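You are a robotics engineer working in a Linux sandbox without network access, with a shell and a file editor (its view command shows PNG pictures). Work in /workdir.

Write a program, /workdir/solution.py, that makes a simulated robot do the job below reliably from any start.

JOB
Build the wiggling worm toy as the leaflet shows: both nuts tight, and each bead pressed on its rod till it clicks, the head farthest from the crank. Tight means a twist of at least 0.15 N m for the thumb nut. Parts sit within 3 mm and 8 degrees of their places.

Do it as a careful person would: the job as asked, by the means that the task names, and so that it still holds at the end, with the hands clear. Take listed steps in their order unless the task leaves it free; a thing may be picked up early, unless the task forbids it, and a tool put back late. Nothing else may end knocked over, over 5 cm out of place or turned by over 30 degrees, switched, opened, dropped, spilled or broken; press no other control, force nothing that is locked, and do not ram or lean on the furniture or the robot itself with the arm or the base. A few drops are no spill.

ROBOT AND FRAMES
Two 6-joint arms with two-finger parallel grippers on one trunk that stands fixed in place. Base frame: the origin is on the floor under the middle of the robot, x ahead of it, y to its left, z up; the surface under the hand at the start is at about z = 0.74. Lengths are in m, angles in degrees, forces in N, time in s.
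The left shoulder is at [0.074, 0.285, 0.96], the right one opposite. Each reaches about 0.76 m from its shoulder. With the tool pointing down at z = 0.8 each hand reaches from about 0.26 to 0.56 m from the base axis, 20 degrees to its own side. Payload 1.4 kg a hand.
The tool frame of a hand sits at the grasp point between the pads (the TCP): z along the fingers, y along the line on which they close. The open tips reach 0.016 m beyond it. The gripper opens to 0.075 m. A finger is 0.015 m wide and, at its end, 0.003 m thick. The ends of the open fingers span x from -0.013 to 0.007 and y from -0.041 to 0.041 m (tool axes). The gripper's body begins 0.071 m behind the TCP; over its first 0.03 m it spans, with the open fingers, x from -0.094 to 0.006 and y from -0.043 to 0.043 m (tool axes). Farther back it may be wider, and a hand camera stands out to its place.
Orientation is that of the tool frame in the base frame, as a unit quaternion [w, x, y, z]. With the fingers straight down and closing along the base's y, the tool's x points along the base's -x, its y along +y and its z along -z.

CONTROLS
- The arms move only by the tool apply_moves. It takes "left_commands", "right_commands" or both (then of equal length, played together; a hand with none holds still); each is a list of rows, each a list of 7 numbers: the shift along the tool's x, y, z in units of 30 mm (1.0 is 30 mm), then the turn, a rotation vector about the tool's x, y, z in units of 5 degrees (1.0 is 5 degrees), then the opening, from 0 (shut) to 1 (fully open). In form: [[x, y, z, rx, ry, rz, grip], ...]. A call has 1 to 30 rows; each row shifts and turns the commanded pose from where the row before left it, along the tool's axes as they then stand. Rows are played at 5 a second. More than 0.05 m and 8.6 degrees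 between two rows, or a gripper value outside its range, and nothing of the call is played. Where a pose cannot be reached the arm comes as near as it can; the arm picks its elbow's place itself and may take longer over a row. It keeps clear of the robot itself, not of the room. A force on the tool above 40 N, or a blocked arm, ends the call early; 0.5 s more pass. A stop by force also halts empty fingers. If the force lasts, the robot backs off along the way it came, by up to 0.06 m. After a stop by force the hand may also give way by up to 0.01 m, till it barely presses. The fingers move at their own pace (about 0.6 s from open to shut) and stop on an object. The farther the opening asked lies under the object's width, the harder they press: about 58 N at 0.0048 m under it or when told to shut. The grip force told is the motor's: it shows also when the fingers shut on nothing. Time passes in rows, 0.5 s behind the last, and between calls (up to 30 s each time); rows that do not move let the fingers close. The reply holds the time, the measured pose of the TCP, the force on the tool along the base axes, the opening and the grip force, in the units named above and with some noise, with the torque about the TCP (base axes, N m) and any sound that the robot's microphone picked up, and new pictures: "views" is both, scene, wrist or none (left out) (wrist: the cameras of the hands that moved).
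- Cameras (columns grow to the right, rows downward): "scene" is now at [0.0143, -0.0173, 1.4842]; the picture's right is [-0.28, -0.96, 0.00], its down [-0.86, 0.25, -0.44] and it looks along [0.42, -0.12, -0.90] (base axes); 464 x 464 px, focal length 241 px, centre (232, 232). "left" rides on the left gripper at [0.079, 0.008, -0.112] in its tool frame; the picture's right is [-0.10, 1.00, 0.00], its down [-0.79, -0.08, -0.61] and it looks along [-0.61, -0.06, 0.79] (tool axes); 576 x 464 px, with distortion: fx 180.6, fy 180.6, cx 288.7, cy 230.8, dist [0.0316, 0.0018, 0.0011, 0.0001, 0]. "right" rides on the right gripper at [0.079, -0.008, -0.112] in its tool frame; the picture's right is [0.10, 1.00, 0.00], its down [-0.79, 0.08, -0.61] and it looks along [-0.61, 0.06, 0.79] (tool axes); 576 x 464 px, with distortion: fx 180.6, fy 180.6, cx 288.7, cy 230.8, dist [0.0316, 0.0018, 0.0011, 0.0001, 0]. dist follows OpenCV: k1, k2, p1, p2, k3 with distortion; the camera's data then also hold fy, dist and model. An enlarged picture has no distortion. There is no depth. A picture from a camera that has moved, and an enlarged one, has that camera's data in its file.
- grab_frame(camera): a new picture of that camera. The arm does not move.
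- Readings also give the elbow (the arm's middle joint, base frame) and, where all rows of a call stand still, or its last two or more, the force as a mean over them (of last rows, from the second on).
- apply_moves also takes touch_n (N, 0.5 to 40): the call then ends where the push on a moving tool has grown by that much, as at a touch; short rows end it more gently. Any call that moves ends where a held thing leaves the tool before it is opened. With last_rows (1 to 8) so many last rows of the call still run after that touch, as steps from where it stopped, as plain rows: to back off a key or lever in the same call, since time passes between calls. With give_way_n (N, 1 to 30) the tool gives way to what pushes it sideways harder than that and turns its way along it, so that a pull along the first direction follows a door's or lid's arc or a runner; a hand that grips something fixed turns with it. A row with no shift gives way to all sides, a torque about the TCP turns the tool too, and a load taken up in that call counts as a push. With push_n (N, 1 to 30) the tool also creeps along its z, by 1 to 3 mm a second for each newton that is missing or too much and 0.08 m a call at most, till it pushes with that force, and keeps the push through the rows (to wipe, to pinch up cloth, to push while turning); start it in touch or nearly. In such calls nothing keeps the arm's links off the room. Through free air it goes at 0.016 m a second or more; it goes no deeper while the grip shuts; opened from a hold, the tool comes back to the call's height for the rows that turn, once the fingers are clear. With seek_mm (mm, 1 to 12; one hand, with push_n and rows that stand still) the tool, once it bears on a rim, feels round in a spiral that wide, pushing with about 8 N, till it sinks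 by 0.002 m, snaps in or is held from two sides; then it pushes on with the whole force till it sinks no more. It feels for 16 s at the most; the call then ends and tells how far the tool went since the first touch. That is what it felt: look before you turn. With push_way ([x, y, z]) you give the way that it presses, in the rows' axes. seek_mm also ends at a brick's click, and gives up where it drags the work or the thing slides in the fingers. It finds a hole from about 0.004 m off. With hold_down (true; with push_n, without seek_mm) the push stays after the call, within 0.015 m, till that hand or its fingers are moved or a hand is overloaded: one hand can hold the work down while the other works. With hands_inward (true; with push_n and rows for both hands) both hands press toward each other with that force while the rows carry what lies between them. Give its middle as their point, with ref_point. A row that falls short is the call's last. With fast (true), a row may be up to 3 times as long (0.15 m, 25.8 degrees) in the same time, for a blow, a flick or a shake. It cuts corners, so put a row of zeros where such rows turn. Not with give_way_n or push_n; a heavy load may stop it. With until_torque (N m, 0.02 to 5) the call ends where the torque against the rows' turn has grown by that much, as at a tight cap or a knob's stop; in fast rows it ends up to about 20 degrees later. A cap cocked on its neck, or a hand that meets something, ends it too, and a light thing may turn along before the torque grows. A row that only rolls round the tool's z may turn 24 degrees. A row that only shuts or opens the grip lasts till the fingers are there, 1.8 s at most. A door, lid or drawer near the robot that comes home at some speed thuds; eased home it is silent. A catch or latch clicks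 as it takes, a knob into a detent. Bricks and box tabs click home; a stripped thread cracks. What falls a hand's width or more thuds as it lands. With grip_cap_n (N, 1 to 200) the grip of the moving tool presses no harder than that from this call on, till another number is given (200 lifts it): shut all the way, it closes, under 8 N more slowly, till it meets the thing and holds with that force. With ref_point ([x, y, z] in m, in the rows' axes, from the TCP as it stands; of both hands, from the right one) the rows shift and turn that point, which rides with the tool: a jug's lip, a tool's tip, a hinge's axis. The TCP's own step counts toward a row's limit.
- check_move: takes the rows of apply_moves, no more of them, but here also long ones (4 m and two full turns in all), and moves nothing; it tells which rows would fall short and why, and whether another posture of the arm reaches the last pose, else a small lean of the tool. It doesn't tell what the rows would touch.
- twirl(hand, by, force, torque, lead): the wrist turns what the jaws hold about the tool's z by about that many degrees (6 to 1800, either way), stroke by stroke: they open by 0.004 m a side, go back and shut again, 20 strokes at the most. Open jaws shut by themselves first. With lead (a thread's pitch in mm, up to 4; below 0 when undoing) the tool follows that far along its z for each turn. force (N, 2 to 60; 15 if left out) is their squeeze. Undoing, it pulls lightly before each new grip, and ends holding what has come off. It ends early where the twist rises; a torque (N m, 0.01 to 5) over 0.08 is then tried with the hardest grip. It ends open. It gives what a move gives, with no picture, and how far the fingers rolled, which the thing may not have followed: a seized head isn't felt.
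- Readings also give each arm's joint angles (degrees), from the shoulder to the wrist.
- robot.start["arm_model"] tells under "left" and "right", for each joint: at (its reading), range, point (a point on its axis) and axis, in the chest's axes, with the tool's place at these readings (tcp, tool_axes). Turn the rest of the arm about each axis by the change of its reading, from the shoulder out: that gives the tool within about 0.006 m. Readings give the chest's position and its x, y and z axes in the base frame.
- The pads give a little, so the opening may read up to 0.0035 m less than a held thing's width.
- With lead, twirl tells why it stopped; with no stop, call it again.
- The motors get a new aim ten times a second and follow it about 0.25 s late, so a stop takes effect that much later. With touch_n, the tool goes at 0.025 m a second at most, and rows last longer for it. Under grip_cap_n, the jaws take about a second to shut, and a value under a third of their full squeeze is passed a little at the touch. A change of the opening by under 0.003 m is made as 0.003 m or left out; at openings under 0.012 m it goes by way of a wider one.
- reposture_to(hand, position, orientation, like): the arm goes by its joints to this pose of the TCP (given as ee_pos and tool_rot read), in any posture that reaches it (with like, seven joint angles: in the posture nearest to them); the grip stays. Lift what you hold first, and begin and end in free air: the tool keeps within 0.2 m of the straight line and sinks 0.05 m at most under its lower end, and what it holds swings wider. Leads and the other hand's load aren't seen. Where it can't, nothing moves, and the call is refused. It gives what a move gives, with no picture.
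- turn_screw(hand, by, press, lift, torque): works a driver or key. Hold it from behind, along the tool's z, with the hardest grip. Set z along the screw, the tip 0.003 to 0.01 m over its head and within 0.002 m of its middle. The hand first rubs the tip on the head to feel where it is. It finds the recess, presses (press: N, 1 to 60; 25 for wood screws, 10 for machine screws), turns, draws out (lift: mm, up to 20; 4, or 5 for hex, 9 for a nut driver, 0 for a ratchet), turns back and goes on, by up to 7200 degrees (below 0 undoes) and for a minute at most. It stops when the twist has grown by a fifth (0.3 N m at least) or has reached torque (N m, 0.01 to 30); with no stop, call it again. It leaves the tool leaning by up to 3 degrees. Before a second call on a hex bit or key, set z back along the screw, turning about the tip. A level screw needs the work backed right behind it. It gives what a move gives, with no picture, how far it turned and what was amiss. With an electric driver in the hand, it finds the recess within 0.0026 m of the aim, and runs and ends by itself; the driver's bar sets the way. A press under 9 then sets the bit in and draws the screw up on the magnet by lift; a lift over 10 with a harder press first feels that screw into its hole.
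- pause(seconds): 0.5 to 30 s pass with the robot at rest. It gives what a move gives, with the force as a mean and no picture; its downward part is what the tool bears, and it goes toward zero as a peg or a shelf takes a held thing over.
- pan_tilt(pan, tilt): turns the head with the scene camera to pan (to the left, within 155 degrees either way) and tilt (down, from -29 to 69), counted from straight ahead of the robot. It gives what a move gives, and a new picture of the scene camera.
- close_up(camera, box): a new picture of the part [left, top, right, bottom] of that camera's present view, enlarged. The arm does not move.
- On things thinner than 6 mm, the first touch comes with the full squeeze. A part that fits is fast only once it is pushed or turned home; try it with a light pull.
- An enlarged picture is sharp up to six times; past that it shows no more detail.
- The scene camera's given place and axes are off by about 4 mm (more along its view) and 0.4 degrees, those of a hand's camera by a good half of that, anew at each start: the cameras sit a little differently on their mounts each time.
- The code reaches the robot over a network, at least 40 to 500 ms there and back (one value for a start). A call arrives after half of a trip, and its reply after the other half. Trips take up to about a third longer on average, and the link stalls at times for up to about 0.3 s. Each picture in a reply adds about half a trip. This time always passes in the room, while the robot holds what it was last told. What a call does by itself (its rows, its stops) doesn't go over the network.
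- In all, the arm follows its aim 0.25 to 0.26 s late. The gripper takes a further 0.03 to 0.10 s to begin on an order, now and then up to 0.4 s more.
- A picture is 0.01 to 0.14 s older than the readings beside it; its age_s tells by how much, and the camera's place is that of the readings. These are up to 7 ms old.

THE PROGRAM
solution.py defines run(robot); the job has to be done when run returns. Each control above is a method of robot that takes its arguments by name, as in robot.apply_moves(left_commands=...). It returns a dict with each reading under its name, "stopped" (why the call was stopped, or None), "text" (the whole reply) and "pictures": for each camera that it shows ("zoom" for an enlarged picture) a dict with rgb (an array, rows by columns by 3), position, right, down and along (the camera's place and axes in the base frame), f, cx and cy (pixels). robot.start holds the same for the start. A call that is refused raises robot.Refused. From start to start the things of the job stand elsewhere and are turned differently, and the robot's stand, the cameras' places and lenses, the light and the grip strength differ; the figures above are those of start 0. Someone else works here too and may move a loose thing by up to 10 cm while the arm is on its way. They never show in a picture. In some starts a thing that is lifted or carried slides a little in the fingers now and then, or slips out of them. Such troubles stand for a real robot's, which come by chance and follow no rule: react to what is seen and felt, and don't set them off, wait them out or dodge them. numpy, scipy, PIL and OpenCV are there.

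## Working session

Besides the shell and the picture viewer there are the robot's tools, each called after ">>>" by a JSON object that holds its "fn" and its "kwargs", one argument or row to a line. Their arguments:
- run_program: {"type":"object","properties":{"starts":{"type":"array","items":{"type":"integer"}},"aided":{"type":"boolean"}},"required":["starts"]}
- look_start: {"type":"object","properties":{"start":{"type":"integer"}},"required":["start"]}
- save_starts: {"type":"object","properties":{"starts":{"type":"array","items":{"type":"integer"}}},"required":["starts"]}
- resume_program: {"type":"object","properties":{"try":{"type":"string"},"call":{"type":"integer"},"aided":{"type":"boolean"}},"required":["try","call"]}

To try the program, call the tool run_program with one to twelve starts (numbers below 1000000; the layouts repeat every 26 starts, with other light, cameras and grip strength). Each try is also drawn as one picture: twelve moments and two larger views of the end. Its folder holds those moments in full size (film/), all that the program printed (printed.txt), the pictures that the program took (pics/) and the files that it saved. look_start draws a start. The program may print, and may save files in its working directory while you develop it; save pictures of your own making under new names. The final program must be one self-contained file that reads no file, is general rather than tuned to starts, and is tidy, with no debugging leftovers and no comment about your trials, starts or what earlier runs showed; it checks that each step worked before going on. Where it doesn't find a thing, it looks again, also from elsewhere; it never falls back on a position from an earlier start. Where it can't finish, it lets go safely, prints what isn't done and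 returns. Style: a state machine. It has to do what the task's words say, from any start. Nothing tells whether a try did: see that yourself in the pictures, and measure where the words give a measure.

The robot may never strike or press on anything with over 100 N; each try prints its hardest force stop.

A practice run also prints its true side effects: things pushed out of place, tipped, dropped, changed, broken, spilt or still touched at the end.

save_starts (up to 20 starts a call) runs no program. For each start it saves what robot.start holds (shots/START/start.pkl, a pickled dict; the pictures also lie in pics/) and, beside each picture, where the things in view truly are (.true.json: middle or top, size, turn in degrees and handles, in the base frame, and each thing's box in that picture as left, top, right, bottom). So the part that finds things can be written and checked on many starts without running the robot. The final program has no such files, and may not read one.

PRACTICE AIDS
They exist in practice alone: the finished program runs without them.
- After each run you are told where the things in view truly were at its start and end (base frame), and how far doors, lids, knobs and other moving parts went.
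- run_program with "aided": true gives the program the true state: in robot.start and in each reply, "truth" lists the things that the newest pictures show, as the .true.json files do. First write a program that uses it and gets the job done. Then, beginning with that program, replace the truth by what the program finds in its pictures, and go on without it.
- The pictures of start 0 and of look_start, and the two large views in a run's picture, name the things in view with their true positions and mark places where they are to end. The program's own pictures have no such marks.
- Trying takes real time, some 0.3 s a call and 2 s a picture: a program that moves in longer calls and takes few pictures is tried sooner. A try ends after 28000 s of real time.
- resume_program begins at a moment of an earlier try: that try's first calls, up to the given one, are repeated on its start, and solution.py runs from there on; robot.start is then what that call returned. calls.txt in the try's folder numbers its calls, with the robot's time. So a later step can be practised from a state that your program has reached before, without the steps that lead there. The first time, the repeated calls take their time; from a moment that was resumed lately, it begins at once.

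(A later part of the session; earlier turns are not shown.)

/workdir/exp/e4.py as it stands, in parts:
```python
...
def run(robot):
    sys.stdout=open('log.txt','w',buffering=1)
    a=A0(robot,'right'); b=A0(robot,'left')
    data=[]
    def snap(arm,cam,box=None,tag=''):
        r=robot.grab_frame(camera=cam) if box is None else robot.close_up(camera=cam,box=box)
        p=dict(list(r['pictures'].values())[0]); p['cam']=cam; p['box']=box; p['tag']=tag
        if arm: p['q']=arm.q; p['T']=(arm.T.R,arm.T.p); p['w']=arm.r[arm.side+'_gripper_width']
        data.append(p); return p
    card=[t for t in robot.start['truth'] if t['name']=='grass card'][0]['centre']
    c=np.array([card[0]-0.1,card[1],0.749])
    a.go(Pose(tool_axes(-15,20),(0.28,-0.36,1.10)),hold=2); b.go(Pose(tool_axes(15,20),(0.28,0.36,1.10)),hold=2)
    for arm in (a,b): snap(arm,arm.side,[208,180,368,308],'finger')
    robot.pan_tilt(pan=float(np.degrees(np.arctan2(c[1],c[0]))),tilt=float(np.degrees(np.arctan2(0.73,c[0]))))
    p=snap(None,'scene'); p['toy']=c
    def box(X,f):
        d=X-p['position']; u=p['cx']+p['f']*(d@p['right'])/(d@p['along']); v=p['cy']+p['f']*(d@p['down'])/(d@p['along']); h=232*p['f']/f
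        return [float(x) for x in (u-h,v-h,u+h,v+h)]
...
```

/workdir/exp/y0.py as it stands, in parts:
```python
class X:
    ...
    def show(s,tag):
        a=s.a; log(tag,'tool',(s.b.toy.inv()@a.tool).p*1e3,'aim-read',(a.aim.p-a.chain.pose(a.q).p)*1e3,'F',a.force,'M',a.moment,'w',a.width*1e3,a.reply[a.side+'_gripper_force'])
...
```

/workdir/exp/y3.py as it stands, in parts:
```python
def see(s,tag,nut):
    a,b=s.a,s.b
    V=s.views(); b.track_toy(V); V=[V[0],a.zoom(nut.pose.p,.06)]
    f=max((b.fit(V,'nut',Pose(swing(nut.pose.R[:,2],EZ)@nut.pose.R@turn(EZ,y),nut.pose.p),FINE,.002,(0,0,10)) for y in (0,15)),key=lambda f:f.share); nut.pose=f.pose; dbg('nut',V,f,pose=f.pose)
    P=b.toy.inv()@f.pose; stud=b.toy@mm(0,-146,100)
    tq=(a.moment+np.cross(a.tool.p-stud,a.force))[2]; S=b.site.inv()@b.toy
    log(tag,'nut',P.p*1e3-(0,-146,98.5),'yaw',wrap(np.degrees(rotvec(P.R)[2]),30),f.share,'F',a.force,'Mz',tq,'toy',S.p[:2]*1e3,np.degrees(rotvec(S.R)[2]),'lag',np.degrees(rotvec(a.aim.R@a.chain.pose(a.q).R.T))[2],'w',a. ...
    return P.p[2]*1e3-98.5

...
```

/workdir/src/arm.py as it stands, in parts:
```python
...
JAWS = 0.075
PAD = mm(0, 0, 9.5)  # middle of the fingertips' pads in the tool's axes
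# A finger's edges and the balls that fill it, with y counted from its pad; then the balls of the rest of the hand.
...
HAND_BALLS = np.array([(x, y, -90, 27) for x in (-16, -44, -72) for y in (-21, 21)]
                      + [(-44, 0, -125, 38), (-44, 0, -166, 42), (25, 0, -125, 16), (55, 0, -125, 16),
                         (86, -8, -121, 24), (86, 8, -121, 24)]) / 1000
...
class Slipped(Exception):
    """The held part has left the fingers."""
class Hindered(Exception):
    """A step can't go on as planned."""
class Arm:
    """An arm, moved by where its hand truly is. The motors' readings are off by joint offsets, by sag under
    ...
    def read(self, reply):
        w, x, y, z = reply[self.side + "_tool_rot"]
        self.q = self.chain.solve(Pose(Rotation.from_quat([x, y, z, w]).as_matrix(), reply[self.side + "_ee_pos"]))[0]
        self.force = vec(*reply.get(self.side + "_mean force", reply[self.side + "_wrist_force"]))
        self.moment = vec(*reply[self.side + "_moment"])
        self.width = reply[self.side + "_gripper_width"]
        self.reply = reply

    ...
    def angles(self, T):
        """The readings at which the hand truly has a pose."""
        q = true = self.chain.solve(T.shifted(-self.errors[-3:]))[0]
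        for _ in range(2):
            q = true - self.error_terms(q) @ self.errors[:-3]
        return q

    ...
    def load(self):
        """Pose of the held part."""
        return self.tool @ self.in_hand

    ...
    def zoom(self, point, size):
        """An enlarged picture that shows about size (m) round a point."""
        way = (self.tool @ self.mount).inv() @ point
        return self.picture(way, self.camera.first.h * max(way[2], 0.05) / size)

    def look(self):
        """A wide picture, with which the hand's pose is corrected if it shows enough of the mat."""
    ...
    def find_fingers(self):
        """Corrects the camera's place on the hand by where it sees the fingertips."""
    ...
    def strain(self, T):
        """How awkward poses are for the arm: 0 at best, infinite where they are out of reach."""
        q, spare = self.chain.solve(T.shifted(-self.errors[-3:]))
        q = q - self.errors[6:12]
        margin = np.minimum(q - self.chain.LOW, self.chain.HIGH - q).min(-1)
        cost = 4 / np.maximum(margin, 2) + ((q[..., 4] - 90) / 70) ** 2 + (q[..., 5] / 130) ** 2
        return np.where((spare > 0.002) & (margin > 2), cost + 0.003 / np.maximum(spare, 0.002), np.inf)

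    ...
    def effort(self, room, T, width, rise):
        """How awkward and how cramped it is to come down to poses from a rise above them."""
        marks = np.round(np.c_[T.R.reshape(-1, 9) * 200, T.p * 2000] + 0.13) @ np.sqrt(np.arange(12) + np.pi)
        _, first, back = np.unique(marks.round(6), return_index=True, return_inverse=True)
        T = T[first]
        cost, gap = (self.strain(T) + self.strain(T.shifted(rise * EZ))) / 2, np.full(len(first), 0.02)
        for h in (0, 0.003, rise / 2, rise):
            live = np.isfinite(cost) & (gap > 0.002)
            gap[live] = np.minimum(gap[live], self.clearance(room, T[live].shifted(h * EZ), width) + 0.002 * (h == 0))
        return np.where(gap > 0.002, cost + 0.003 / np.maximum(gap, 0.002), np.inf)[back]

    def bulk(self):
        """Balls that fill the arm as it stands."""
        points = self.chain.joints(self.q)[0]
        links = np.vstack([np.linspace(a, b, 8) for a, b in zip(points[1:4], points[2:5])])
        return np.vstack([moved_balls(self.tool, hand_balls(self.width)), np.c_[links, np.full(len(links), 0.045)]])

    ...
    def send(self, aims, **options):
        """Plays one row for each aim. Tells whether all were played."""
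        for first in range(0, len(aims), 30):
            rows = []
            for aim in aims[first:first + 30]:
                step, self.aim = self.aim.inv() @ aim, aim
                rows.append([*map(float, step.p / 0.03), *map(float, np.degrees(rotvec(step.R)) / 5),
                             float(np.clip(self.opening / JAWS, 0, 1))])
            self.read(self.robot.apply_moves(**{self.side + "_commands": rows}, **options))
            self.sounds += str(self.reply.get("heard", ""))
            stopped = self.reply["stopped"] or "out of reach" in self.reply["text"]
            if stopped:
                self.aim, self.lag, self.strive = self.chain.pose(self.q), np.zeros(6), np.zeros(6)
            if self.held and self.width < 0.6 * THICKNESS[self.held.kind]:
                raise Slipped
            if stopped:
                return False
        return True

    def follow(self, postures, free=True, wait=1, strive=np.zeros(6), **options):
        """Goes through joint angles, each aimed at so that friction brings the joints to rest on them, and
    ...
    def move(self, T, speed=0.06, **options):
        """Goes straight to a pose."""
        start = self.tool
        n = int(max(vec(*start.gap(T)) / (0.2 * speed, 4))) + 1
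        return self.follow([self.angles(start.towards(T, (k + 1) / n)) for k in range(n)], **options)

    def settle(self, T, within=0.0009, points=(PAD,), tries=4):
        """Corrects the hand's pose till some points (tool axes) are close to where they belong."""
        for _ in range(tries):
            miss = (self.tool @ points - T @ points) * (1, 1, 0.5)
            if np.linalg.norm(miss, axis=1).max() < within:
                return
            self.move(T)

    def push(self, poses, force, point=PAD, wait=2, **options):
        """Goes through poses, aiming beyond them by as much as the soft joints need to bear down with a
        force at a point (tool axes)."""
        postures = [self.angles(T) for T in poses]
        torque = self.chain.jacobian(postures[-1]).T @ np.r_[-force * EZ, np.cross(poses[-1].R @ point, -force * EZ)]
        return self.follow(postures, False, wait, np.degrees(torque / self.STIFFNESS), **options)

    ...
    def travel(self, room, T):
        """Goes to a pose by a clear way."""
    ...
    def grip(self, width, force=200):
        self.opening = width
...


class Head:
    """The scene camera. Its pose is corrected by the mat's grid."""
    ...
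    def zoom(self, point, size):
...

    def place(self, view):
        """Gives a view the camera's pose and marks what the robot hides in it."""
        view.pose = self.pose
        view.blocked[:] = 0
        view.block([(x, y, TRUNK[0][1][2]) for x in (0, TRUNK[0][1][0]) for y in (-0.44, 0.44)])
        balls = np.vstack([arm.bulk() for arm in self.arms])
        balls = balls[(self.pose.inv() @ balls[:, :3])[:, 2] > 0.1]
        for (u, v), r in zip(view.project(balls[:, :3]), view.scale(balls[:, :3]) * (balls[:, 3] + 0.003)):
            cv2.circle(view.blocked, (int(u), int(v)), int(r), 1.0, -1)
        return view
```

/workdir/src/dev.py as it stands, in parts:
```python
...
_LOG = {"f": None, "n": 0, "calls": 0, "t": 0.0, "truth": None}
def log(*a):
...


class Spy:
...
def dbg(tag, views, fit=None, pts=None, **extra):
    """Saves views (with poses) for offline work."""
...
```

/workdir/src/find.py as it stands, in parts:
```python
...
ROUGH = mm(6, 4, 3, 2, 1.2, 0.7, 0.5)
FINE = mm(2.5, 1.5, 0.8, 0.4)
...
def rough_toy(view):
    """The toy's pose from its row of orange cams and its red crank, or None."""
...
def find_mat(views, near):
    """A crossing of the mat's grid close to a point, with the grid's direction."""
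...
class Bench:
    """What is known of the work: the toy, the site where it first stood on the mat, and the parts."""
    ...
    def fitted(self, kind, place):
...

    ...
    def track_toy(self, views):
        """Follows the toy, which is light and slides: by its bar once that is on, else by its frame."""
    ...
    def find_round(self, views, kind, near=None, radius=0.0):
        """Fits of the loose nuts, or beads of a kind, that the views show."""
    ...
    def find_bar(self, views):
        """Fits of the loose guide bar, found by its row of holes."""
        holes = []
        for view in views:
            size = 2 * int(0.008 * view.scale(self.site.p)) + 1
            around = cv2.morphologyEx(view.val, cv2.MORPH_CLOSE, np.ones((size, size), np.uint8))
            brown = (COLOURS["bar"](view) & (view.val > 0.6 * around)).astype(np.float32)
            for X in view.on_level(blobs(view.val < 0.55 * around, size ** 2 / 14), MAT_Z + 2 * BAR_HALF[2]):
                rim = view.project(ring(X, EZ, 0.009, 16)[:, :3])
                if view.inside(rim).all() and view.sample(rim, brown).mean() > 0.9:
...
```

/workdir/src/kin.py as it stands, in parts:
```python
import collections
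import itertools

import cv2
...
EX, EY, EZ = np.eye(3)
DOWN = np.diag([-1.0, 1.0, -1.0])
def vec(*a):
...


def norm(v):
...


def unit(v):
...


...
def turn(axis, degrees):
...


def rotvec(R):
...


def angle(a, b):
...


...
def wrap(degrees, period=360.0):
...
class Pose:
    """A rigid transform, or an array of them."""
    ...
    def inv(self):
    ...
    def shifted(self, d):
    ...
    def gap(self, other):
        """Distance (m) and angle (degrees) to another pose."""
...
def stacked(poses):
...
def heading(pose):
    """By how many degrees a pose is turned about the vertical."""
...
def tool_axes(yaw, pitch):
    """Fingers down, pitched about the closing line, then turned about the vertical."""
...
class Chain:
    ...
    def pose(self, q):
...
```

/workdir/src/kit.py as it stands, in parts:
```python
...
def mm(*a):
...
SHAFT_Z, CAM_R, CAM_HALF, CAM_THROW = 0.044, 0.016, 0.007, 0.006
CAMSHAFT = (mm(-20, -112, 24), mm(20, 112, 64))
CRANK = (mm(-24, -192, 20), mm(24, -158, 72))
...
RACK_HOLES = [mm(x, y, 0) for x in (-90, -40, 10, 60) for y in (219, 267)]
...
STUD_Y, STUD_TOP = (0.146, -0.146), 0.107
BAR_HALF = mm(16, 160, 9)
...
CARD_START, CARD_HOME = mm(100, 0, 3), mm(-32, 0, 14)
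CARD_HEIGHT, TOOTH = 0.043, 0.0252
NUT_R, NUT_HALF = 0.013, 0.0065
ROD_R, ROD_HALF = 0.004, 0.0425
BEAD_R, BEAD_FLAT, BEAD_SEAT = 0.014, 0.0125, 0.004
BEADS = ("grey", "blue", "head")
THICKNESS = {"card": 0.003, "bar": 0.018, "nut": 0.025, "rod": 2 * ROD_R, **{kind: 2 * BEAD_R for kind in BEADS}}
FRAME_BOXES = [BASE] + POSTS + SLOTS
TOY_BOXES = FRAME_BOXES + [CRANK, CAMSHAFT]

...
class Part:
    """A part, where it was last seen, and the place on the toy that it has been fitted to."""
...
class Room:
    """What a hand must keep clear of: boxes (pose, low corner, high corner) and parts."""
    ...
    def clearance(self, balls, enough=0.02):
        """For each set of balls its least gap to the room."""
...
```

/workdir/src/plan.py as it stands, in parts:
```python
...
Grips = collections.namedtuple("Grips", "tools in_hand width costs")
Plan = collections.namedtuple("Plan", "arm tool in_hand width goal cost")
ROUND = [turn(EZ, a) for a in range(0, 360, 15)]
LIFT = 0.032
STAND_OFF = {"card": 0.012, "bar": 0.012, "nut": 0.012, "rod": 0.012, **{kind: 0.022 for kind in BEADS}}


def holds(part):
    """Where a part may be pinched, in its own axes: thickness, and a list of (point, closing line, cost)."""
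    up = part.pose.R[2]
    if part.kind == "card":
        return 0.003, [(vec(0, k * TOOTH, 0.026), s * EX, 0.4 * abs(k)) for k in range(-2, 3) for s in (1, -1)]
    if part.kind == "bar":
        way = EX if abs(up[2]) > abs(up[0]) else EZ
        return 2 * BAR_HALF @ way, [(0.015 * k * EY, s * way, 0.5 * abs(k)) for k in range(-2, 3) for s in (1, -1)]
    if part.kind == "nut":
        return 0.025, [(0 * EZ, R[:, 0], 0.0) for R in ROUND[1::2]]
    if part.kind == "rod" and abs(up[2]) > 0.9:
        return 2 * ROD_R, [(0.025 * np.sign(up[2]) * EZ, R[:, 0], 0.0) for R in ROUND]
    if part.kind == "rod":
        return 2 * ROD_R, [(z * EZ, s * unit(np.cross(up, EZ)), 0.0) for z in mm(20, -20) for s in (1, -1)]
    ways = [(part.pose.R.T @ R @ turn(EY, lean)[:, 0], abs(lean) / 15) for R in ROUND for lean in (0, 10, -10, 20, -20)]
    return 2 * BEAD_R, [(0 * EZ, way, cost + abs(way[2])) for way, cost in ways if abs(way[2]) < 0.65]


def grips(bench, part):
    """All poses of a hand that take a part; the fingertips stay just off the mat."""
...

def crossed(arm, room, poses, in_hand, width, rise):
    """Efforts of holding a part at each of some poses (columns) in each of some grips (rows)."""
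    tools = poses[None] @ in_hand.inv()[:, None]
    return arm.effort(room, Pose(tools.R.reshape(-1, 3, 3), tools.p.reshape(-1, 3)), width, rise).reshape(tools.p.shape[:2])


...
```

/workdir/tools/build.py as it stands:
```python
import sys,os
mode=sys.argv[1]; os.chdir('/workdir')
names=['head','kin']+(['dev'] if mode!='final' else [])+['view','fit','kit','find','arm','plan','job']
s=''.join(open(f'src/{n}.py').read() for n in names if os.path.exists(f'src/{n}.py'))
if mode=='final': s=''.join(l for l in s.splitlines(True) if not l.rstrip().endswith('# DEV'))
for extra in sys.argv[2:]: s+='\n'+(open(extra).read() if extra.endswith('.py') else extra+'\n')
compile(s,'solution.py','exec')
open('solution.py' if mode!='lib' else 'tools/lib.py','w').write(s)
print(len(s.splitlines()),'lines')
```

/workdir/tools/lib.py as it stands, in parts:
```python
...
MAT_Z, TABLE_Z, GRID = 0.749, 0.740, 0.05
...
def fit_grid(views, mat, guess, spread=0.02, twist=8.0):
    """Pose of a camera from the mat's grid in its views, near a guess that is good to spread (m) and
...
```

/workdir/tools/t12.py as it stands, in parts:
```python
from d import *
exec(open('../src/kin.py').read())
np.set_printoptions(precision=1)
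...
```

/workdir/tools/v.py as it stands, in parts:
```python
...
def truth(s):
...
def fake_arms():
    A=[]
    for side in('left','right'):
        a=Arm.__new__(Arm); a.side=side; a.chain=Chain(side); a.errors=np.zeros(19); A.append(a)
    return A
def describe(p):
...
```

```bash
cd /workdir && python3 - <<'E'
import re
def sub(f,a,b,n=1):
    s=open(f).read(); assert a in s,(f,a); open(f,'w').write(s.replace(a,b,n))
sub('src/kit.py','CAMSHAFT = (mm(-20, -112, 24), mm(20, 112, 64))','CAMSHAFT = [(mm(-20, -112, 32), mm(20, 112, 54)), (mm(-12, -112, 24), mm(12, 112, 64))]')
sub('src/kit.py','TOY_BOXES = FRAME_BOXES + [CRANK, CAMSHAFT]','TOY_BOXES = FRAME_BOXES + CAMSHAFT + [CRANK]')
s=open('src/arm.py').read()
a=s.index('        marks = np.round'); b=s.index('    def bulk')
s=s[:a]+'''        cost, gap = (self.strain(T) + self.strain(T.shifted(rise * EZ))) / 2, np.full(len(T.p), 0.02)
        for h in (0, 0.003, rise / 2, rise):
            live = np.isfinite(cost) & (gap > 0.002)
            gap[live] = np.minimum(gap[live], self.clearance(room, T[live].shifted(h * EZ), width) + 0.002 * (h == 0))
        return np.where(gap > 0.002, cost + 0.003 / np.maximum(gap, 0.002) - 0.15, np.inf)

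'''+s[b:]
s=s.replace('''        return np.where((spare > 0.002) & (margin > 2), cost''','''        aloft = np.min((T @ HAND_BALLS[:, :3])[..., 2] - HAND_BALLS[:, 3], -1) > TABLE_Z
        return np.where((spare > 0.002) & (margin > 2) & aloft, cost''').replace('0.6 * THICKNESS','0.45 * THICKNESS')
open('src/arm.py','w').write(s)
s=open('src/plan.py').read()
a=s.index('def crossed')
s=s[:a]+'''def easiest(arm, room, tools, costs, width, rise, to_beat=np.inf):
    """Cost and index of the easiest of many poses of a hand, each of which has a cost of its own."""
    bounds, best = costs + (arm.strain(tools) + arm.strain(tools.shifted(rise * EZ))) / 2, (to_beat, None)
    order = np.argsort(bounds)
    for first in range(0, len(order), 300):
        some = order[first:first + 300]
        if bounds[some[0]] >= best[0]:
            break
        totals = costs[some] + arm.effort(room, tools[some], width, rise)
        if totals.min() < best[0]:
            best = totals.min(), some[np.argmin(totals)]
    return best


def best_move(arm, room, options, goals, to_beat=np.inf):
    """The easiest pair of a grip and a goal for an arm, or None."""
    i, k = np.nonzero(np.isfinite(options.costs[:, None] + goals.costs))
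    tools = goals.poses[k] @ options.in_hand.inv()[i]
    costs = options.costs[i] + goals.costs[k] + (tools.R[:, 2, 1] / 0.25) ** 2
    cost, n = easiest(arm, room, tools, costs, options.width + 0.003, goals.rise, to_beat)
    if n is None:
        return None
    return Plan(arm, options.tools[i[n]], options.in_hand[i[n]], options.width, goals, goals.poses[k[n]], cost)


def best_plan(arms, bench, part, goals):
    """The easiest way to take a part and bring it down on one of some goals, or None."""
    room, options, best = bench.room(part), grips(bench, part), None
    for arm in arms:
        taking = options._replace(costs=options.costs + arm.effort(room, options.tools, options.width + 0.012, LIFT))
        best = best_move(arm, room, taking, goals, best.cost if best else np.inf) or best
    return best


def homes(bench, part, place):
    """The poses in which a part is right at its place."""
    home, entry = bench.home(part.kind, place)
    spins = ROUND[:1] if part.kind in ("card", "bar") else ROUND
    if part.kind in ("nut", "rod", "bar") and abs(part.pose.R[2, 2]) < 0.6:
        spins = spins + [R @ DOWN for R in spins]
    return Goals(home @ stacked(map(Pose, spins)), np.zeros(len(spins)), entry + STAND_OFF[part.kind], True)


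def pinch(point, yaw, pitch, pad=PAD):
    """Pose of a hand whose pads are at a point."""
    return Pose(tool_axes(yaw, pitch), point) @ Pose(None, -pad)


def best_stroke(arms, room, point, width, span):
    """How to turn something at a point about the vertical, by a span (degrees) at a time if there is room."""
    yaws, best = np.arange(-270, 271, 10), (np.inf, None)
    for arm, pitch in itertools.product(arms, range(4, 65, 6)):
        efforts = arm.effort(room, stacked(pinch(point, yaw, pitch) for yaw in yaws), width, LIFT)
        for n in range(2, int(span / 10) + 3):
            worst = np.lib.stride_tricks.sliding_window_view(efforts, n + 1).max(1)
            cost, i = worst.min() + ((pitch - 22) / 35) ** 2 + max(span - 10 * n, 0) / 15, np.argmin(worst)
            if cost < best[0]:
                best = cost, Stroke(arm, pitch, yaws[i], yaws[i + n])
    return best[1]


def best_press(arms, room, point):
    """The arm and pose with which to bear down on a point with the corners of the fingertips."""
    best = (np.inf, None, None)
    ways = list(itertools.product(range(0, 360, 15), range(10, 65, 6)))
    tools = stacked(pinch(point, yaw, pitch, CORNER) for yaw, pitch in ways)
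    for arm in arms:
        costs = vec(*(((pitch - 16) / 25) ** 2 + vec(3, 0.01) @ arm.tool.gap(tools[i]) for i, (_, pitch) in enumerate(ways)))
        cost, n = easiest(arm, room, tools, costs, STRADDLE, LIFT, best[0])
        best = best if n is None else (cost, arm, tools[n])
    return best[1:]
'''
s=s.replace('''Plan = collections.namedtuple("Plan", "arm tool in_hand width goal cost")''','''Goals = collections.namedtuple("Goals", "poses costs rise final")
Plan = collections.namedtuple("Plan", "arm tool in_hand width goals goal cost")
Stroke = collections.namedtuple("Stroke", "arm pitch low high")''').replace('LIFT = 0.032\n','LIFT = 0.032\nSTRADDLE = 0.016  # opening of the fingertips that press on a bead\n')
open('src/plan.py','w').write(s)
sub('src/arm.py',"PAD = mm(0, 0, 9.5)  # middle of the fingertips' pads in the tool's axes","PAD, CORNER = mm(0, 0, 9.5), mm(6.5, 0, 16)  # middle of the fingertips' pads and their front corner in the tool's axes")
sub('src/kin.py','import collections\n','import collections\nimport enum\n')
E
cat > src/head.py <<'E'
"""Builds the wiggling worm toy in the leaflet's order: grass card, guide bar, two thumb nuts, eight push rods,
grey beads, blue beads and the head.

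The parts are found by fitting their outlines to pictures, and the hands are located by the grid of the mat.
The state machine (class Job, at the end) takes each part, fits it, fastens it and checks it before it goes on.
Lengths are in m and angles in degrees unless told otherwise.
"""
E
cat > src/job.py <<'E'


# ---------------------------------------------------------------- the job
STEPS = ([("card", 0), ("bar", 0), ("nut", 0), ("nut", 1)] + [("rod", i) for i in range(7, -1, -1)]
         + [("grey", i) for i in (1, 3, 5, 7)] + [("blue", i) for i in (2, 4, 6)] + [("head", 0)])
NAMES = {"card": "grass card", "bar": "guide bar", "nut": "thumb nut {}", "rod": "push rod {}",
         "grey": "grey bead on rod {}", "blue": "blue bead on rod {}", "head": "head on rod {}"}
# The points of a part that have to meet their holes, slots or pins.
KEYS = {"card": [mm(0, 118, 0), mm(0, -118, 0)], "bar": [vec(0, y, -BAR_HALF[2]) for y in STUD_Y],
        "nut": [-NUT_HALF * EZ], "rod": [-ROD_HALF * EZ], **{kind: [-BEAD_FLAT * EZ] for kind in BEADS}}
ZOOM = {"card": 0.12, "bar": 0.12, "nut": 0.06, "rod": 0.12, **{kind: 0.06 for kind in BEADS}}
MOST_TRIES = 12

State = enum.Enum("State", "SURVEY CALIBRATE CHOOSE SEARCH APPROACH TAKE INSERT SET_DOWN RELEASE "
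                           "SCREW PRESS INSPECT RECOVER GIVE_UP DONE")


class Job:
    """The state machine. Each state has a method of its name, which gives the next state."""

    def __init__(self, robot):
        self.arms = [Arm(robot, side) for side in ("left", "right")]
        self.head, self.bench = Head(robot, self.arms), None
        self.todo, self.tries = list(STEPS), collections.Counter()
        self.arm, self.part, self.plan = self.arms[0], None, None

    def run(self, state=State.SURVEY):
        while state is not State.DONE:
            state = dev_hook(self, state)  # DEV
            try:
                state = getattr(self, state.name.lower())()
            except (Slipped, Hindered) as trouble:
                print(trouble)
                log("TROUBLE", repr(trouble))  # DEV
                state = State.DONE if state is State.GIVE_UP else State.RECOVER

    # ---- helpers
    def room(self, *without):
        return self.bench.room(self.arm.held, *without) if self.bench else Room()

    def park(self, *arms):
        for arm in arms:
            if arm.tool.gap(arm.rest)[0] > 0.03:
                arm.travel(self.room(), arm.rest)

    def use(self, arm):
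        self.park(*(other for other in self.arms if other is not arm))
        self.arm = arm

    def watch_toy(self):
        """Views from the working hand and from the head, by which the hand and the toy are followed."""
        views = [self.arm.look(), self.head.zoom(self.bench.toy @ mm(0, 0, 70), 0.35)]
        if self.arm.held:
            self.arm.held.pose = self.arm.load
        self.bench.track_toy(views)
        return views

    def measure_load(self, views):
        """Measures how the held part sits in the fingers."""
        arm, part = self.arm, self.arm.held
        long = part.kind in ("card", "bar")
        views = views + [arm.zoom(arm.tool @ PAD if long else arm.load.p, ZOOM[part.kind])]
        part.pose = arm.load
        fit = self.bench.fit(views, part.kind, arm.load, FINE, mm(1.5, 0.7, 1.5), (1, 3, 1 if long else 4), arm.tool.R)
        slid = self.bench.fit(views, part.kind, arm.load, np.r_[ROUGH[:3], FINE], mm(6, 1, 6), (1, 8, 2), arm.tool.R)
        log("   in hand", fit.x[:3] * 1e3, np.degrees(fit.x[3:]), fit.share, fit.count, slid.share)  # DEV
        fit = slid if slid.share > fit.share + 0.08 else fit
        dbg("hand_" + part.kind, views, fit, pose=fit.pose, tool=arm.tool, toy=self.bench.toy)  # DEV
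        if fit.share > 0.35:
            part.pose, arm.in_hand = fit.pose, arm.tool.inv() @ fit.pose

    def let_go(self):
        """Opens the fingers a little and lifts them off the part."""
        arm = self.arm
        if arm.held:
            arm.held.pose, arm.held = arm.load, None
        arm.grip(arm.width + 0.008)
        arm.move(backed(arm.tool, LIFT), 0.05)

    # ---- finding the work
    def survey(self):
        """Finds the toy's frame, the mat's grid and the parts from the head."""
        head = self.head
        self.park(*self.arms)
        for pan, tilt in ((0, 57), (-15, 62), (15, 62), (0, 45), (-35, 50), (35, 50)):
            head.turn(pan, tilt)
            along = head.pose.R[:, 2]
            whole = head.zoom(head.pose.p + along * (MAT_Z - head.pose.p[2]) / along[2], 0.9)
            toy = rough_toy(whole)
            if toy is None:
                continue
            views = [head.zoom(toy @ vec(x, y, 0), 0.36) for x in (-0.11, 0.1) for y in (-0.3, -0.06, 0.18)]
            mat = head.locate(views, find_mat(views, toy.p))
            toy = mat and rough_toy(head.place(whole))
            fit = toy and Bench(toy).fit(views, "frame", toy, np.r_[mm(10, 8), ROUGH], mm(10, 10, 0), (0, 0, 3))
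            if fit and fit.share > 0.3:
                break
        else:
            raise Hindered("the toy's frame is nowhere to be seen")
        self.bench = Bench(fit.pose)
        for arm in self.arms:
            arm.mat = mat
        self.bench.update(views, NAMES)
        log("site", fit.pose.p * 1e3, heading(fit.pose), fit.share, dict(collections.Counter(p.kind for p in self.bench.parts)))  # DEV
        dbg("survey", views, toy=fit.pose, pts=[p.pose.p for p in self.bench.parts])  # DEV
        return State.CALIBRATE

    def calibrate(self):
        """Lets each hand see the mat from a few poses, to learn how its readings are off."""
        for arm in self.arms:
            self.use(arm)
            sign, fingers = arm.chain.sign, False
            for y, z, yaw, pitch in ((-170, 200, 0, 15), (-100, 150, 60, 25), (-30, 140, 20, 35),
                                     (-60, 190, 40, 10), (-120, 170, 25, 25)):
                if arm.fixes < 3 or not fingers:
                    arm.travel(self.room(), self.bench.site @ Pose(tool_axes(sign * yaw, pitch), mm(-75, sign * y, z)))
                    arm.look()
                    fingers = fingers or arm.find_fingers()
            if arm.fixes < 3:
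                raise Hindered(f"the {arm.side} hand doesn't see the mat")
        return State.CHOOSE

    def choose(self):
        """Picks the next step, the part for it and the grip."""
        if not self.todo:
            return State.INSPECT
        kind, place = self.todo[0]
        self.tries[kind, place] += 1
        if self.tries[kind, place] > MOST_TRIES:
            return State.GIVE_UP
        self.part = self.bench.fitted(kind, place)
        if self.part:
            return State.SCREW if kind == "nut" else State.PRESS if kind in BEADS else self.step_done()
        plans = [(best_plan(self.arms, self.bench, part, homes(self.bench, part, place)), part)
                 for part in self.bench.loose(kind)]
        self.plan, self.part = min(((plan, part) for plan, part in plans if plan), key=lambda p: p[0].cost,
                                   default=(None, None))
        return State.APPROACH if self.plan else State.SEARCH

    def step_done(self):
        self.todo.pop(0)
        return State.CHOOSE

    def search(self):
        """Looks for the missing part from the head."""
        kind = self.todo[0][0]
        self.park(*self.arms)
        views = [self.head.zoom(self.bench.site @ vec(x, y, 0), 0.36) for x in (-0.11, 0.1) for y in (-0.4, -0.2, 0, 0.22)]
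        self.bench.update(views, [kind])
        dbg("search", views, toy=self.bench.toy, pts=[p.pose.p for p in self.bench.parts])  # DEV
        return State.CHOOSE

    # ---- fitting a part
    def approach(self):
        """Brings the open hand over the part and checks that it still lies there."""
        plan, part, bench = self.plan, self.part, self.bench
        self.use(plan.arm)
        log("   plan", plan.arm.side, plan.cost, "at", bench.toy.inv() @ part.pose.p * 1e3, plan.arm.angles(plan.tool).round(), "pitch", np.degrees(np.arcsin(-plan.tool.R[2, :2])))  # DEV
        self.arm.opening = plan.width + 0.026
        self.arm.travel(self.room(), backed(plan.tool, LIFT))
        views, before = [self.arm.look(), self.arm.zoom(plan.tool @ PAD, ZOOM[part.kind])], part.pose
        if not bench.confirm(views, part):
            bench.parts.remove(part)
            bench.update(views[:1], [part.kind], before.p, 0.13)
            return State.CHOOSE
        if before.gap(part.pose)[0] > 0.008 or angle(before.R[:, 2], part.pose.R[:, 2]) > 8:
            return State.CHOOSE
        self.plan = plan._replace(tool=part.pose @ before.inv() @ plan.tool)
        return State.TAKE

    def take(self):
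        """Grips the part and lifts it."""
        arm, plan, part = self.arm, self.plan, self.part
        arm.opening = plan.width + 0.012
        arm.settle(backed(plan.tool, 0.02), 0.002, tries=2)
        arm.move(backed(plan.tool, 0.004), 0.04)
        arm.look()
        arm.settle(plan.tool, 0.001, tries=3)
        arm.grip(0)
        log("   gripped", arm.width * 1e3, (arm.tool.p - plan.tool.p) * 1e3, arm.reply[arm.side + "_gripper_force"])  # DEV
        if abs(arm.width + 0.0007 - plan.width) > 0.001 + 0.1 * plan.width:
            self.let_go()
            raise Hindered("the fingers missed the part")
        in_hand = arm.tool.inv() @ plan.tool @ plan.in_hand
        arm.held, arm.in_hand = part, Pose(plan.in_hand.R, in_hand.p * (1, 0, 1))
        arm.move(plan.tool.shifted(LIFT * EZ), 0.04)
        self.measure_load([arm.look()])
        return State.INSERT if plan.goals.final else State.SET_DOWN

    def insert(self):
        """Carries the part to its place and feels it in."""
        arm, bench, (kind, place) = self.arm, self.bench, self.todo[0]
        home, entry = bench.home(kind, place)
        spin = home.inv() @ self.plan.goal
        keys = spin.inv() @ np.array(KEYS[kind])

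        def target(height, offset=0):
            return (bench.home(kind, place)[0] @ spin).shifted(height * EZ + offset) @ arm.in_hand.inv()

        def height():
            miss = arm.load @ keys - bench.home(kind, place)[0] @ spin @ keys
            log("   miss", *miss * 1e3, "entry", entry * 1e3)  # DEV
            return miss[:, 2].max()

        def measure():
            views = self.watch_toy()
            self.measure_load(views)
            return views

        rod = bench.fitted("rod", place) if kind in BEADS else None
        afar = [self.head.zoom(rod.pose.p, 0.2)] if rod else []
        arm.travel(self.room(), target(entry + STAND_OFF[kind]))
        for offset in (mm(0, 0, 0), mm(0, 0, 0), mm(1.5, 0, 0), mm(-1.5, 0, 0), mm(0, 1.5, 0), mm(0, -1.5, 0)):
            views = measure()
            if rod:
                bench.confirm((afar or views[1:]) + [views[0], arm.zoom(rod.pose @ (0.03 * EZ), 0.09)], rod)
            afar = []
            arm.settle(target(entry + 0.003, offset), 0.0015, arm.in_hand @ keys, 2)
            arm.look()
            arm.settle(target(entry + 0.003, offset), 0.0009, arm.in_hand @ keys)
            arm.move(target(entry - 0.006, offset), 0.015, free=False)
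            if height() > entry - 0.0035 and not rod:
                level = min(height(), entry)
                ways = [r * vec(np.cos(a), np.sin(a) * (kind != "card"), 0) for r, a in
                        zip(0.004 * np.sin(np.linspace(0.3, np.pi, 24)), np.arange(24) * np.pi / 4)]
                arm.push([target(level - 0.002, offset + way) for way in ways], 2.0)
            if height() < entry - 0.0035:
                arm.move(target(-0.003 if kind != "nut" else 0.002), 0.02, free=False)
                if height() > SEATED[kind] - 0.001:
                    level = height()
                    arm.push([target(level, 0.002 * R[:, 0]) for R in ROUND[::4]] + [target(level)], 3.0)
                measure()
                if height() < SEATED[kind] + 0.001:
                    return State.RELEASE
            arm.move(target(entry + STAND_OFF[kind]), 0.04)
        raise Hindered("the part doesn't go in")

    def release(self):
        """Lets go of the part and sees whether it sits at its place."""
        kind, place = self.todo[0]
        self.let_go()
        part = self.part
        home = self.bench.home(kind, place)[0]
        part.pose, part.place = home.shifted(0.006 * EZ) if kind == "nut" else home, place
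        views = self.watch_toy()
        if kind not in ("card", "bar"):
            views.append(self.arm.zoom(part.pose.p + (0.02 if kind == "rod" else 0) * EZ, ZOOM[kind]))
        seen = self.bench.confirm(views, part)
        home = self.bench.home(kind, place)[0]
        log("   placed", home.inv() @ part.pose.p * 1e3, np.degrees(rotvec(home.R.T @ part.pose.R)), seen)  # DEV
        if kind == "bar":
            part.pose = home
        return State.CHOOSE

    def set_down(self):
        return State.GIVE_UP

    # ---- fastening it
    def screw(self):
        """Runs a nut down its stud with a light grip, then tightens it with a hard one."""
        bench, nut = self.bench, self.part
        width = THICKNESS["nut"] + 0.011

        def slack():
            return nut.pose.p[2] - bench.home("nut", nut.place)[0].p[2]

        def middle():
            return bench.home("nut", nut.place)[0].p + (slack() + 0.003) * EZ

        def sweep(start, end, **options):
            yaws = np.linspace(start, end, int(abs(end - start) / 8.1) + 2)[1:]
            return arm.follow([arm.angles(pinch(middle(), yaw, stroke.pitch)) for yaw in yaws], **options)

        def see():
            bench.confirm([self.watch_toy()[0], arm.zoom(nut.pose.p, ZOOM["nut"])], nut)

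        stroke = best_stroke(self.arms, self.room(nut), middle(), width, 120)
        if stroke is None:
            raise Hindered("no hand can turn the nut")
        log("   stroke", stroke.arm.side, stroke[1:])  # DEV
        self.use(stroke.arm)
        arm = self.arm
        arm.opening = width
        arm.travel(self.room(), backed(pinch(middle(), stroke.high, stroke.pitch), LIFT))
        see()
        arm.move(pinch(middle(), stroke.high, stroke.pitch), 0.04)
        left = 360 * (slack() - 0.0007) / LEAD
        left = 360 * 6 - 45 if abs(slack() - 0.006) < 0.001 else left
        for _ in range(40):
            end = max(stroke.low, stroke.high - left)
            if stroke.high - end < 20:
                break
            arm.grip(0, 6)
            free = sweep(stroke.high, end, free=False, until_torque=0.15)
            arm.grip(width)
            see()
            left = np.clip(left - (stroke.high - end), *(360 * (slack() + vec(-0.001, 0.0007)) / LEAD))
            log("   stroke left", left, "slack", slack() * 1e3, free)  # DEV
            sweep(end, stroke.high)
            left = left if free or slack() > 0.001 else 0
        for _ in range(8):
            arm.look()
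            arm.settle(pinch(middle(), stroke.high, stroke.pitch))
            arm.grip(0)
            self.watch_toy()
            yaw, twists, first = stroke.high, [0.0] * 3, heading(bench.toy)
            while yaw > stroke.low:
                yaw -= 8 if np.mean(twists[-2:]) < 0.11 else 3
                arm.push([pinch(middle(), yaw, stroke.pitch)], 2.0, wait=5)
                twists.append((arm.moment + np.cross(arm.tool.p - middle(), arm.force))[2])
                bench.track_toy([self.head.zoom(bench.toy @ mm(0, 0, 70), 0.35)])
                dragged = wrap(first - heading(bench.toy))
                log("   twist", yaw, twists[-1], "dragged", dragged, "lag", np.degrees(rotvec(arm.aim.R @ arm.chain.pose(arm.q + arm.strive).R.T))[2])  # DEV
                if np.mean(twists[-3:]) > 0.34 or dragged > 1.0:
                    self.let_go()
                    see()
                    if np.mean(twists[-2:]) > 0.17 and slack() < 0.0015:
                        return self.step_done()
                    raise Hindered("the nut isn't tight yet")
            arm.grip(width)
            see()
            sweep(yaw, stroke.high)
        raise Hindered("the nut doesn't get tight")

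    def press(self):
        """Bears down on a bead, harder and harder, till it clicks."""
        bench, bead = self.bench, self.part
        crown = np.sqrt(BEAD_R ** 2 - STRADDLE ** 2 / 4) * EZ
        arm, tool = best_press(self.arms, self.room(bead), bead.pose.p + crown)
        if arm is None:
            raise Hindered("no hand can press the bead")
        self.use(arm)
        log("   press", arm.side, arm.angles(tool).round(), "pitch", np.degrees(np.arcsin(-tool.R[2, :2])))  # DEV
        arm.opening = STRADDLE
        arm.travel(self.room(), tool.shifted(0.015 * EZ))
        before = bead.pose.p
        bench.confirm(self.watch_toy() + [arm.zoom(before, ZOOM[bead.kind])], bead)
        tool = tool.shifted(bead.pose.p - before)
        arm.settle(tool.shifted(0.004 * EZ), 0.0012, [CORNER], 3)
        arm.move(tool.shifted(-0.001 * EZ), 0.015, free=False)
        arm.sounds = ""
        for force in (4, *range(8, 35, 2)):
            arm.push([tool.shifted((arm.tool.p - tool.p) * EZ)] * 2, force, CORNER, 1)
            miss = arm.tool @ CORNER - tool @ CORNER
            if "snap" in arm.sounds or "click" in arm.sounds or norm(miss) > 0.016:
                break
        log("   pressed", force, miss * 1e3, arm.force, arm.sounds)  # DEV
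        dbg("press", [arm.look()])  # DEV
        clicked = "snap" in arm.sounds or "click" in arm.sounds
        arm.push([tool.shifted((arm.tool.p - tool.p) * EZ)] * 4, 0, CORNER, 1)
        arm.move(tool.shifted(0.02 * EZ), 0.04)
        bench.confirm(self.watch_toy() + [arm.zoom(bead.pose.p, ZOOM[bead.kind])], bead)
        if not clicked:
            raise Hindered("the bead doesn't click")
        return self.step_done()

    # ---- ending
    def inspect(self):
        self.park(*self.arms)
        return State.DONE

    def recover(self):
        """After a slip or a hindrance: frees the hand and goes back to choosing."""
        arm = self.arm
        self.tries["troubles"] += 1
        if self.tries["troubles"] > 20 or not self.bench:
            return State.GIVE_UP
        if arm.held and arm.width < 0.45 * THICKNESS[arm.held.kind]:
            dbg("slipped", [arm.look()], toy=self.bench.toy, pose=arm.load)  # DEV
            log("   slipped at", self.bench.toy.inv() @ arm.load.p * 1e3)  # DEV
            self.bench.parts.remove(arm.held)
            arm.held = None
            return State.SEARCH
        return State.SET_DOWN if arm.held else State.CHOOSE

    def give_up(self):
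        print("Not done:", ", ".join(NAMES[kind].format(place + 1) for kind, place in self.todo))
        self.let_go()
        self.park(*self.arms)
        return State.DONE


def run(robot):
    if dev_run(robot):  # DEV
        return  # DEV
    Job(robot).run()
E
python3 - <<'E'
def sub(f,a,b,n=1):
    s=open(f).read(); assert a in s,(f,a); open(f,'w').write(s.replace(a,b,n))
sub('src/job.py','MOST_TRIES = 12','SEATED = {"card": 0.002, "bar": 0.002, "nut": 0.008, "rod": 0.004, **{kind: 0.003 for kind in BEADS}}\nMOST_TRIES = 12')
sub('src/kit.py','NUT_R, NUT_HALF = 0.013, 0.0065','NUT_R, NUT_HALF, LEAD = 0.013, 0.0065, 0.001')
sub('src/plan.py','def holds(part):','''def backed(tool, height):
    """A hand's pose drawn upward along the faces of its pads."""
    return tool.shifted(height * unit(EZ - tool.R[2, 1] * tool.R[:, 1]))


def holds(part):''')
sub('src/arm.py','''    def place(self, view):''','''    def locate(self, views, mat):
        """Fits the camera to the mat's grid, sharing the mismatch between the two. Gives the mat's pose, or None."""
        found = fit_grid(views, mat, self.pose, 0.01, 0.5)
        if found is None:
            return None
        shift, along = self.pose.p - found[0].p, found[0].R[:, 2]
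        shift = (shift - 0.8 * along * shift[2] / along[2]) * (1, 1, 0)
        self.pose = found[0].shifted(shift)
        for view in views:
            self.place(view)
        return mat.shifted(shift)

    def place(self, view):''')
sub('src/arm.py','raise Slipped\n','raise Slipped("the part has slipped from the fingers")\n')
open('src/find.py','a').write('''
    def find(self, views, kind, near, radius):
        """Fits of the loose parts of a kind that the views show."""
        if kind == "bar":
            return self.find_bar(views)
        if kind == "card":
            fits = [self.fit(views, kind, self.site @ Pose(None, CARD_START), ROUGH[2:], mm(1, 4, 0.3), (0, 4, 0.5))]
        elif kind == "rod":
            fits = [self.fit(views, kind, self.site @ Pose(None, hole + ROD_HALF * EZ), FINE, mm(1, 1, 0), (1, 1, 0))
                    for hole in RACK_HOLES]
        else:
            return self.find_round(views, kind, near, radius)
        log("   find", kind, vec(*(f.share for f in fits)))  # DEV
        return [fit for fit in fits if fit.share > 0.35]

    def update(self, views, kinds, near=None, radius=0.0):
        """Adds the loose parts that the views show and that aren't known yet."""
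        for kind in kinds:
            for fit in self.find(views, kind, near, radius):
                if all(norm(part.pose.p - fit.pose.p) > 0.015 for part in self.parts):
                    self.parts.append(Part(kind, fit.pose))

    def confirm(self, views, part):
        """Corrects a part's pose by the views. Tells whether they show it where it was thought to be."""
        loose = part.place is None
        shift = mm(4, 4, 0.5) if loose else mm(2, 2, 2)
        tilt = {"nut": (3, 3, 15) if loose else (0, 0, 10), "rod": (2, 2, 0)}.get(part.kind, (3, 3, 2))
        fit = max((self.fit(views, part.kind, part.pose, reaches, shift, tilt) for reaches in (FINE, np.r_[ROUGH[:3], FINE])),
                  key=lambda f: f.share)
        log("   seen", part.kind, (fit.pose.p - part.pose.p) * 1e3, np.degrees(rotvec(fit.pose.R @ part.pose.R.T)), fit.share, fit.count)  # DEV
        dbg(("loose_" if loose else "fitted_") + part.kind, views, fit, pose=fit.pose, toy=self.toy)  # DEV
        if fit.share > 0.42:
            part.pose = fit.pose
        return fit.share > 0.42
''')
open('src/dev.py','a').write('''

RESUME, ONLY, STOP_AT = None, None, None


def _module():
    import types
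    m = types.ModuleType(__name__)
    m.__dict__.update(globals())
    sys.modules[__name__] = m


def dev_hook(job, state):
    if state is State.CHOOSE:
        _module()

        class P(pickle.Pickler):
            def persistent_id(self, o):
                return "robot" if isinstance(o, Spy) else "big" if isinstance(o, np.ndarray) and o.size > 1e5 else None
        os.makedirs("ck", exist_ok=True)
        P(open(f"ck/{_LOG['calls']}.pkl", "wb")).dump(job)
        if job.todo and job.todo[0] == STOP_AT:
            state = State.INSPECT
    if os.path.exists("/workdir/STOP") or os.path.exists("STOP"):
        raise SystemExit
    log(state.name, job.todo[:1] if state is State.CHOOSE else "")
    return state


def dev_run(robot):
    robot = Spy(robot)
    if RESUME:
        _module()

        class U(pickle.Unpickler):
            def persistent_load(self, i):
                return robot if i == "robot" else None
        _LOG["calls"] = RESUME[1]
        job = U(open(f"/workdir/runs/{RESUME[0]}/ck/{RESUME[1]}.pkl", "rb")).load()
    else:
        job = Job(robot)
    if ONLY:
        job.todo = [s for s in job.todo if ONLY(*s)]
    job.run(State.CHOOSE if RESUME else State.SURVEY)
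    log("END", job.todo, "cpu", time.process_time())
    return True
''')
E
python3 tools/build.py lib && cat > tools/t.py <<'E'
from v import *
A=fake_arms()
for s in (0,15,14,2,1,4,13,12,9,18,21):
    T=truth(s); card=[t for t in T if t['name']=='grass card'][0]; b=Bench(Pose(None,vec(card['centre'][0]-.1,card['centre'][1],MAT_Z)))
    b.parts=[Part('card',b.site@Pose(None,CARD_START))]+[Part('rod',b.site@Pose(None,h+ROD_HALF*EZ)) for h in RACK_HOLES]
    for t in T:
        k={'guide bar':'bar','thumb nut':'nut'}.get(t['name'])
        if k: b.parts.append(Part(k,Pose(turn(EY,-t.get('tilt',0))@turn(EZ,t['yaw']+90),t['centre'])))
    out=[]; t0=time.time()
    for kind,place in STEPS:
        if kind in BEADS: b.parts.append(Part(kind,b.site@Pose(None,mm(-60,-260,12.5))))
        if not b.loose(kind): continue
        part=b.loose(kind)[0]; p=best_plan(A,b,part,homes(b,part,place)); out.append(f"{kind[0]}{place}:{describe(p)}")
        part.pose,part.place=b.home(kind,place)[0],place
        if kind=='nut': st=best_stroke(A,b.room(part),part.pose.p+.009*EZ,.036,120); out.append(st and f"({st.pitch},{st.high-st.low})")
        if kind in BEADS: a,T=best_press(A,b.room(part),part.pose.p+.0115*EZ); out[-1]+=f"p{np.degrees(np.arcsin(-T.R[2,0])):.0f}"
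    print(s,b.site.p[:2],' '.join(o for o in out if o[0]!='r'),round(time.time()-t0,1))
E
sed -i 's/a.errors=np.zeros(19);/a.errors=np.zeros(19); a.q=vec(0,10,100,60,90,0);/' tools/v.py; python3 tools/t.py
```

```text
1874 lines
0 [ 0.36 -0.06] c0:r1.8/16 b0:l2.3/22l6 n0:l1.4/22 (16,120) n1:r3.1/-20 (16,120) g1:r0.9/16p16 g3:r0.8/10p16 g5:r0.8/10p16 g7:r0.9/10p10 b2:r1.1/16p16 b4:r1.0/10p16 b6:r1.0/10p16 h0:r1.0/16p16 4.2
15 [0.41 0.04] c0:l1.9/22 b0:r1.2/22 n0:l1.4/22 (16,120) n1:r1.4/28 (16,120) g1:r0.9/28p16 g3:r0.8/22p16 g5:r0.7/22p16 g7:r0.8/22p16 b2:r1.0/28p16 b4:r1.0/22p16 b6:r0.9/22p16 h0:r1.2/34p16 4.0
14 [ 0.41 -0.11] c0:r2.0/16 b0:r2.6/-2 n0:r3.8/-40l13 (16,120) n1:r1.5/22 (16,120) g1:r0.7/22p16 g3:r0.8/16p16 g5:r0.7/16p16 g7:r0.9/16p16 b2:r1.0/16p16 b4:r1.0/16p16 b6:r1.0/16p16 h0:r0.9/22p16 3.6
2 [ 0.46 -0.06] c0:r2.9/28 b0:l1.4/28 n0:l2.2/-25 (22,120) n1:r2.6/-2 (16,120) g1:r0.8/28p22 g3:r0.8/22p16 g5:r0.8/22p16 g7:r0.8/22p16 b2:r1.0/28p22 b4:r1.0/16p16 b6:r1.0/22p16 h0:r1.0/28p22 3.4
1 [ 0.51 -0.11] c0:r4.7/22l10 b0:r2.4/4 n0:r1.5/34 (28,120) n1:r2.1/10l26 (16,120) g1:r0.8/28p28 g3:r0.8/22p22 g5:r0.8/22p22 g7:r0.9/22p16 b2:r1.2/28p22 b4:r1.2/22p22 b6:r1.1/22p16 h0:r1.2/28p28 3.1
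4 [0.51 0.04] c0:l5.3/34l10 b0:l2.0/28l23 n0:l1.3/28 (22,120) n1:r1.4/28 (22,120) g1:r1.2/40p22 g3:r1.0/34p22 g5:r0.9/28p28 g7:r0.8/28p22 b2:r1.5/40p22 b4:r1.6/34p28 b6:r1.1/28p28 h0:l1.9/46p22 3.3
13 [0.51 0.09] c0:l5.0/28l10 b0:l1.6/22 n0:l1.4/22 (22,120) n1:r1.4/28 (28,120) g1:l1.2/34p16 g3:l1.2/34p22 g5:r1.0/34p28 g7:r0.8/28p28 b2:l1.7/34p22 b4:l1.4/34p22 b6:r1.2/34p28 h0:l1.6/34p16 3.1
12 [ 0.51 -0.06] c0:r5.1/28l10 b0:r1.6/22 n0:l1.6/34 (22,120) n1:r1.4/28 (22,120) g1:r0.9/34p28 g3:r0.8/28p22 g5:r0.8/22p22 g7:r0.8/28p16 b2:r1.2/34p28 b4:r1.2/22p22 b6:r1.1/22p22 h0:r1.4/34p28 2.7
9 [ 0.56 -0.06] c0:r7.4/34l20 b0:r3.4/40 n0:l1.4/34 (40,120) n1:r1.8/18l26 (22,120) g1:r1.1/40p34 g3:r1.0/34p34 g5:r1.0/28p28 g7:r0.9/28p28 b2:r1.7/40p34 b4:r1.9/34p28 b6:r1.4/28p28 h0:r2.2/46p34 2.4
18 [ 0.56 -0.01] c0:r8.2/34l20 b0:r3.8/46 n0:l1.5/40 (28,120) n1:r2.0/-19l11 (28,120) g1:r1.3/46p34 g3:r1.2/34p34 g5:r1.1/34p34 g7:r0.9/28p28 b2:r1.9/40p34 b4:r2.5/40p34 b6:r1.4/34p28 h0:r2.9/46p28 2.5
21 [ 0.51 -0.06] c0:r5.1/28l10 b0:r1.6/22 n0:l2.2/15l32 (22,120) n1:r1.5/34 (22,120) g1:r0.9/34p28 g3:r0.8/28p22 g5:r0.8/22p22 g7:r0.8/28p16 b2:r1.2/34p28 b4:r1.2/22p22 b6:r1.1/22p22 h0:r1.4/34p28 2.5
```

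```bash
cd /workdir && python3 tools/build.py dev
```

```text
1874 lines
```

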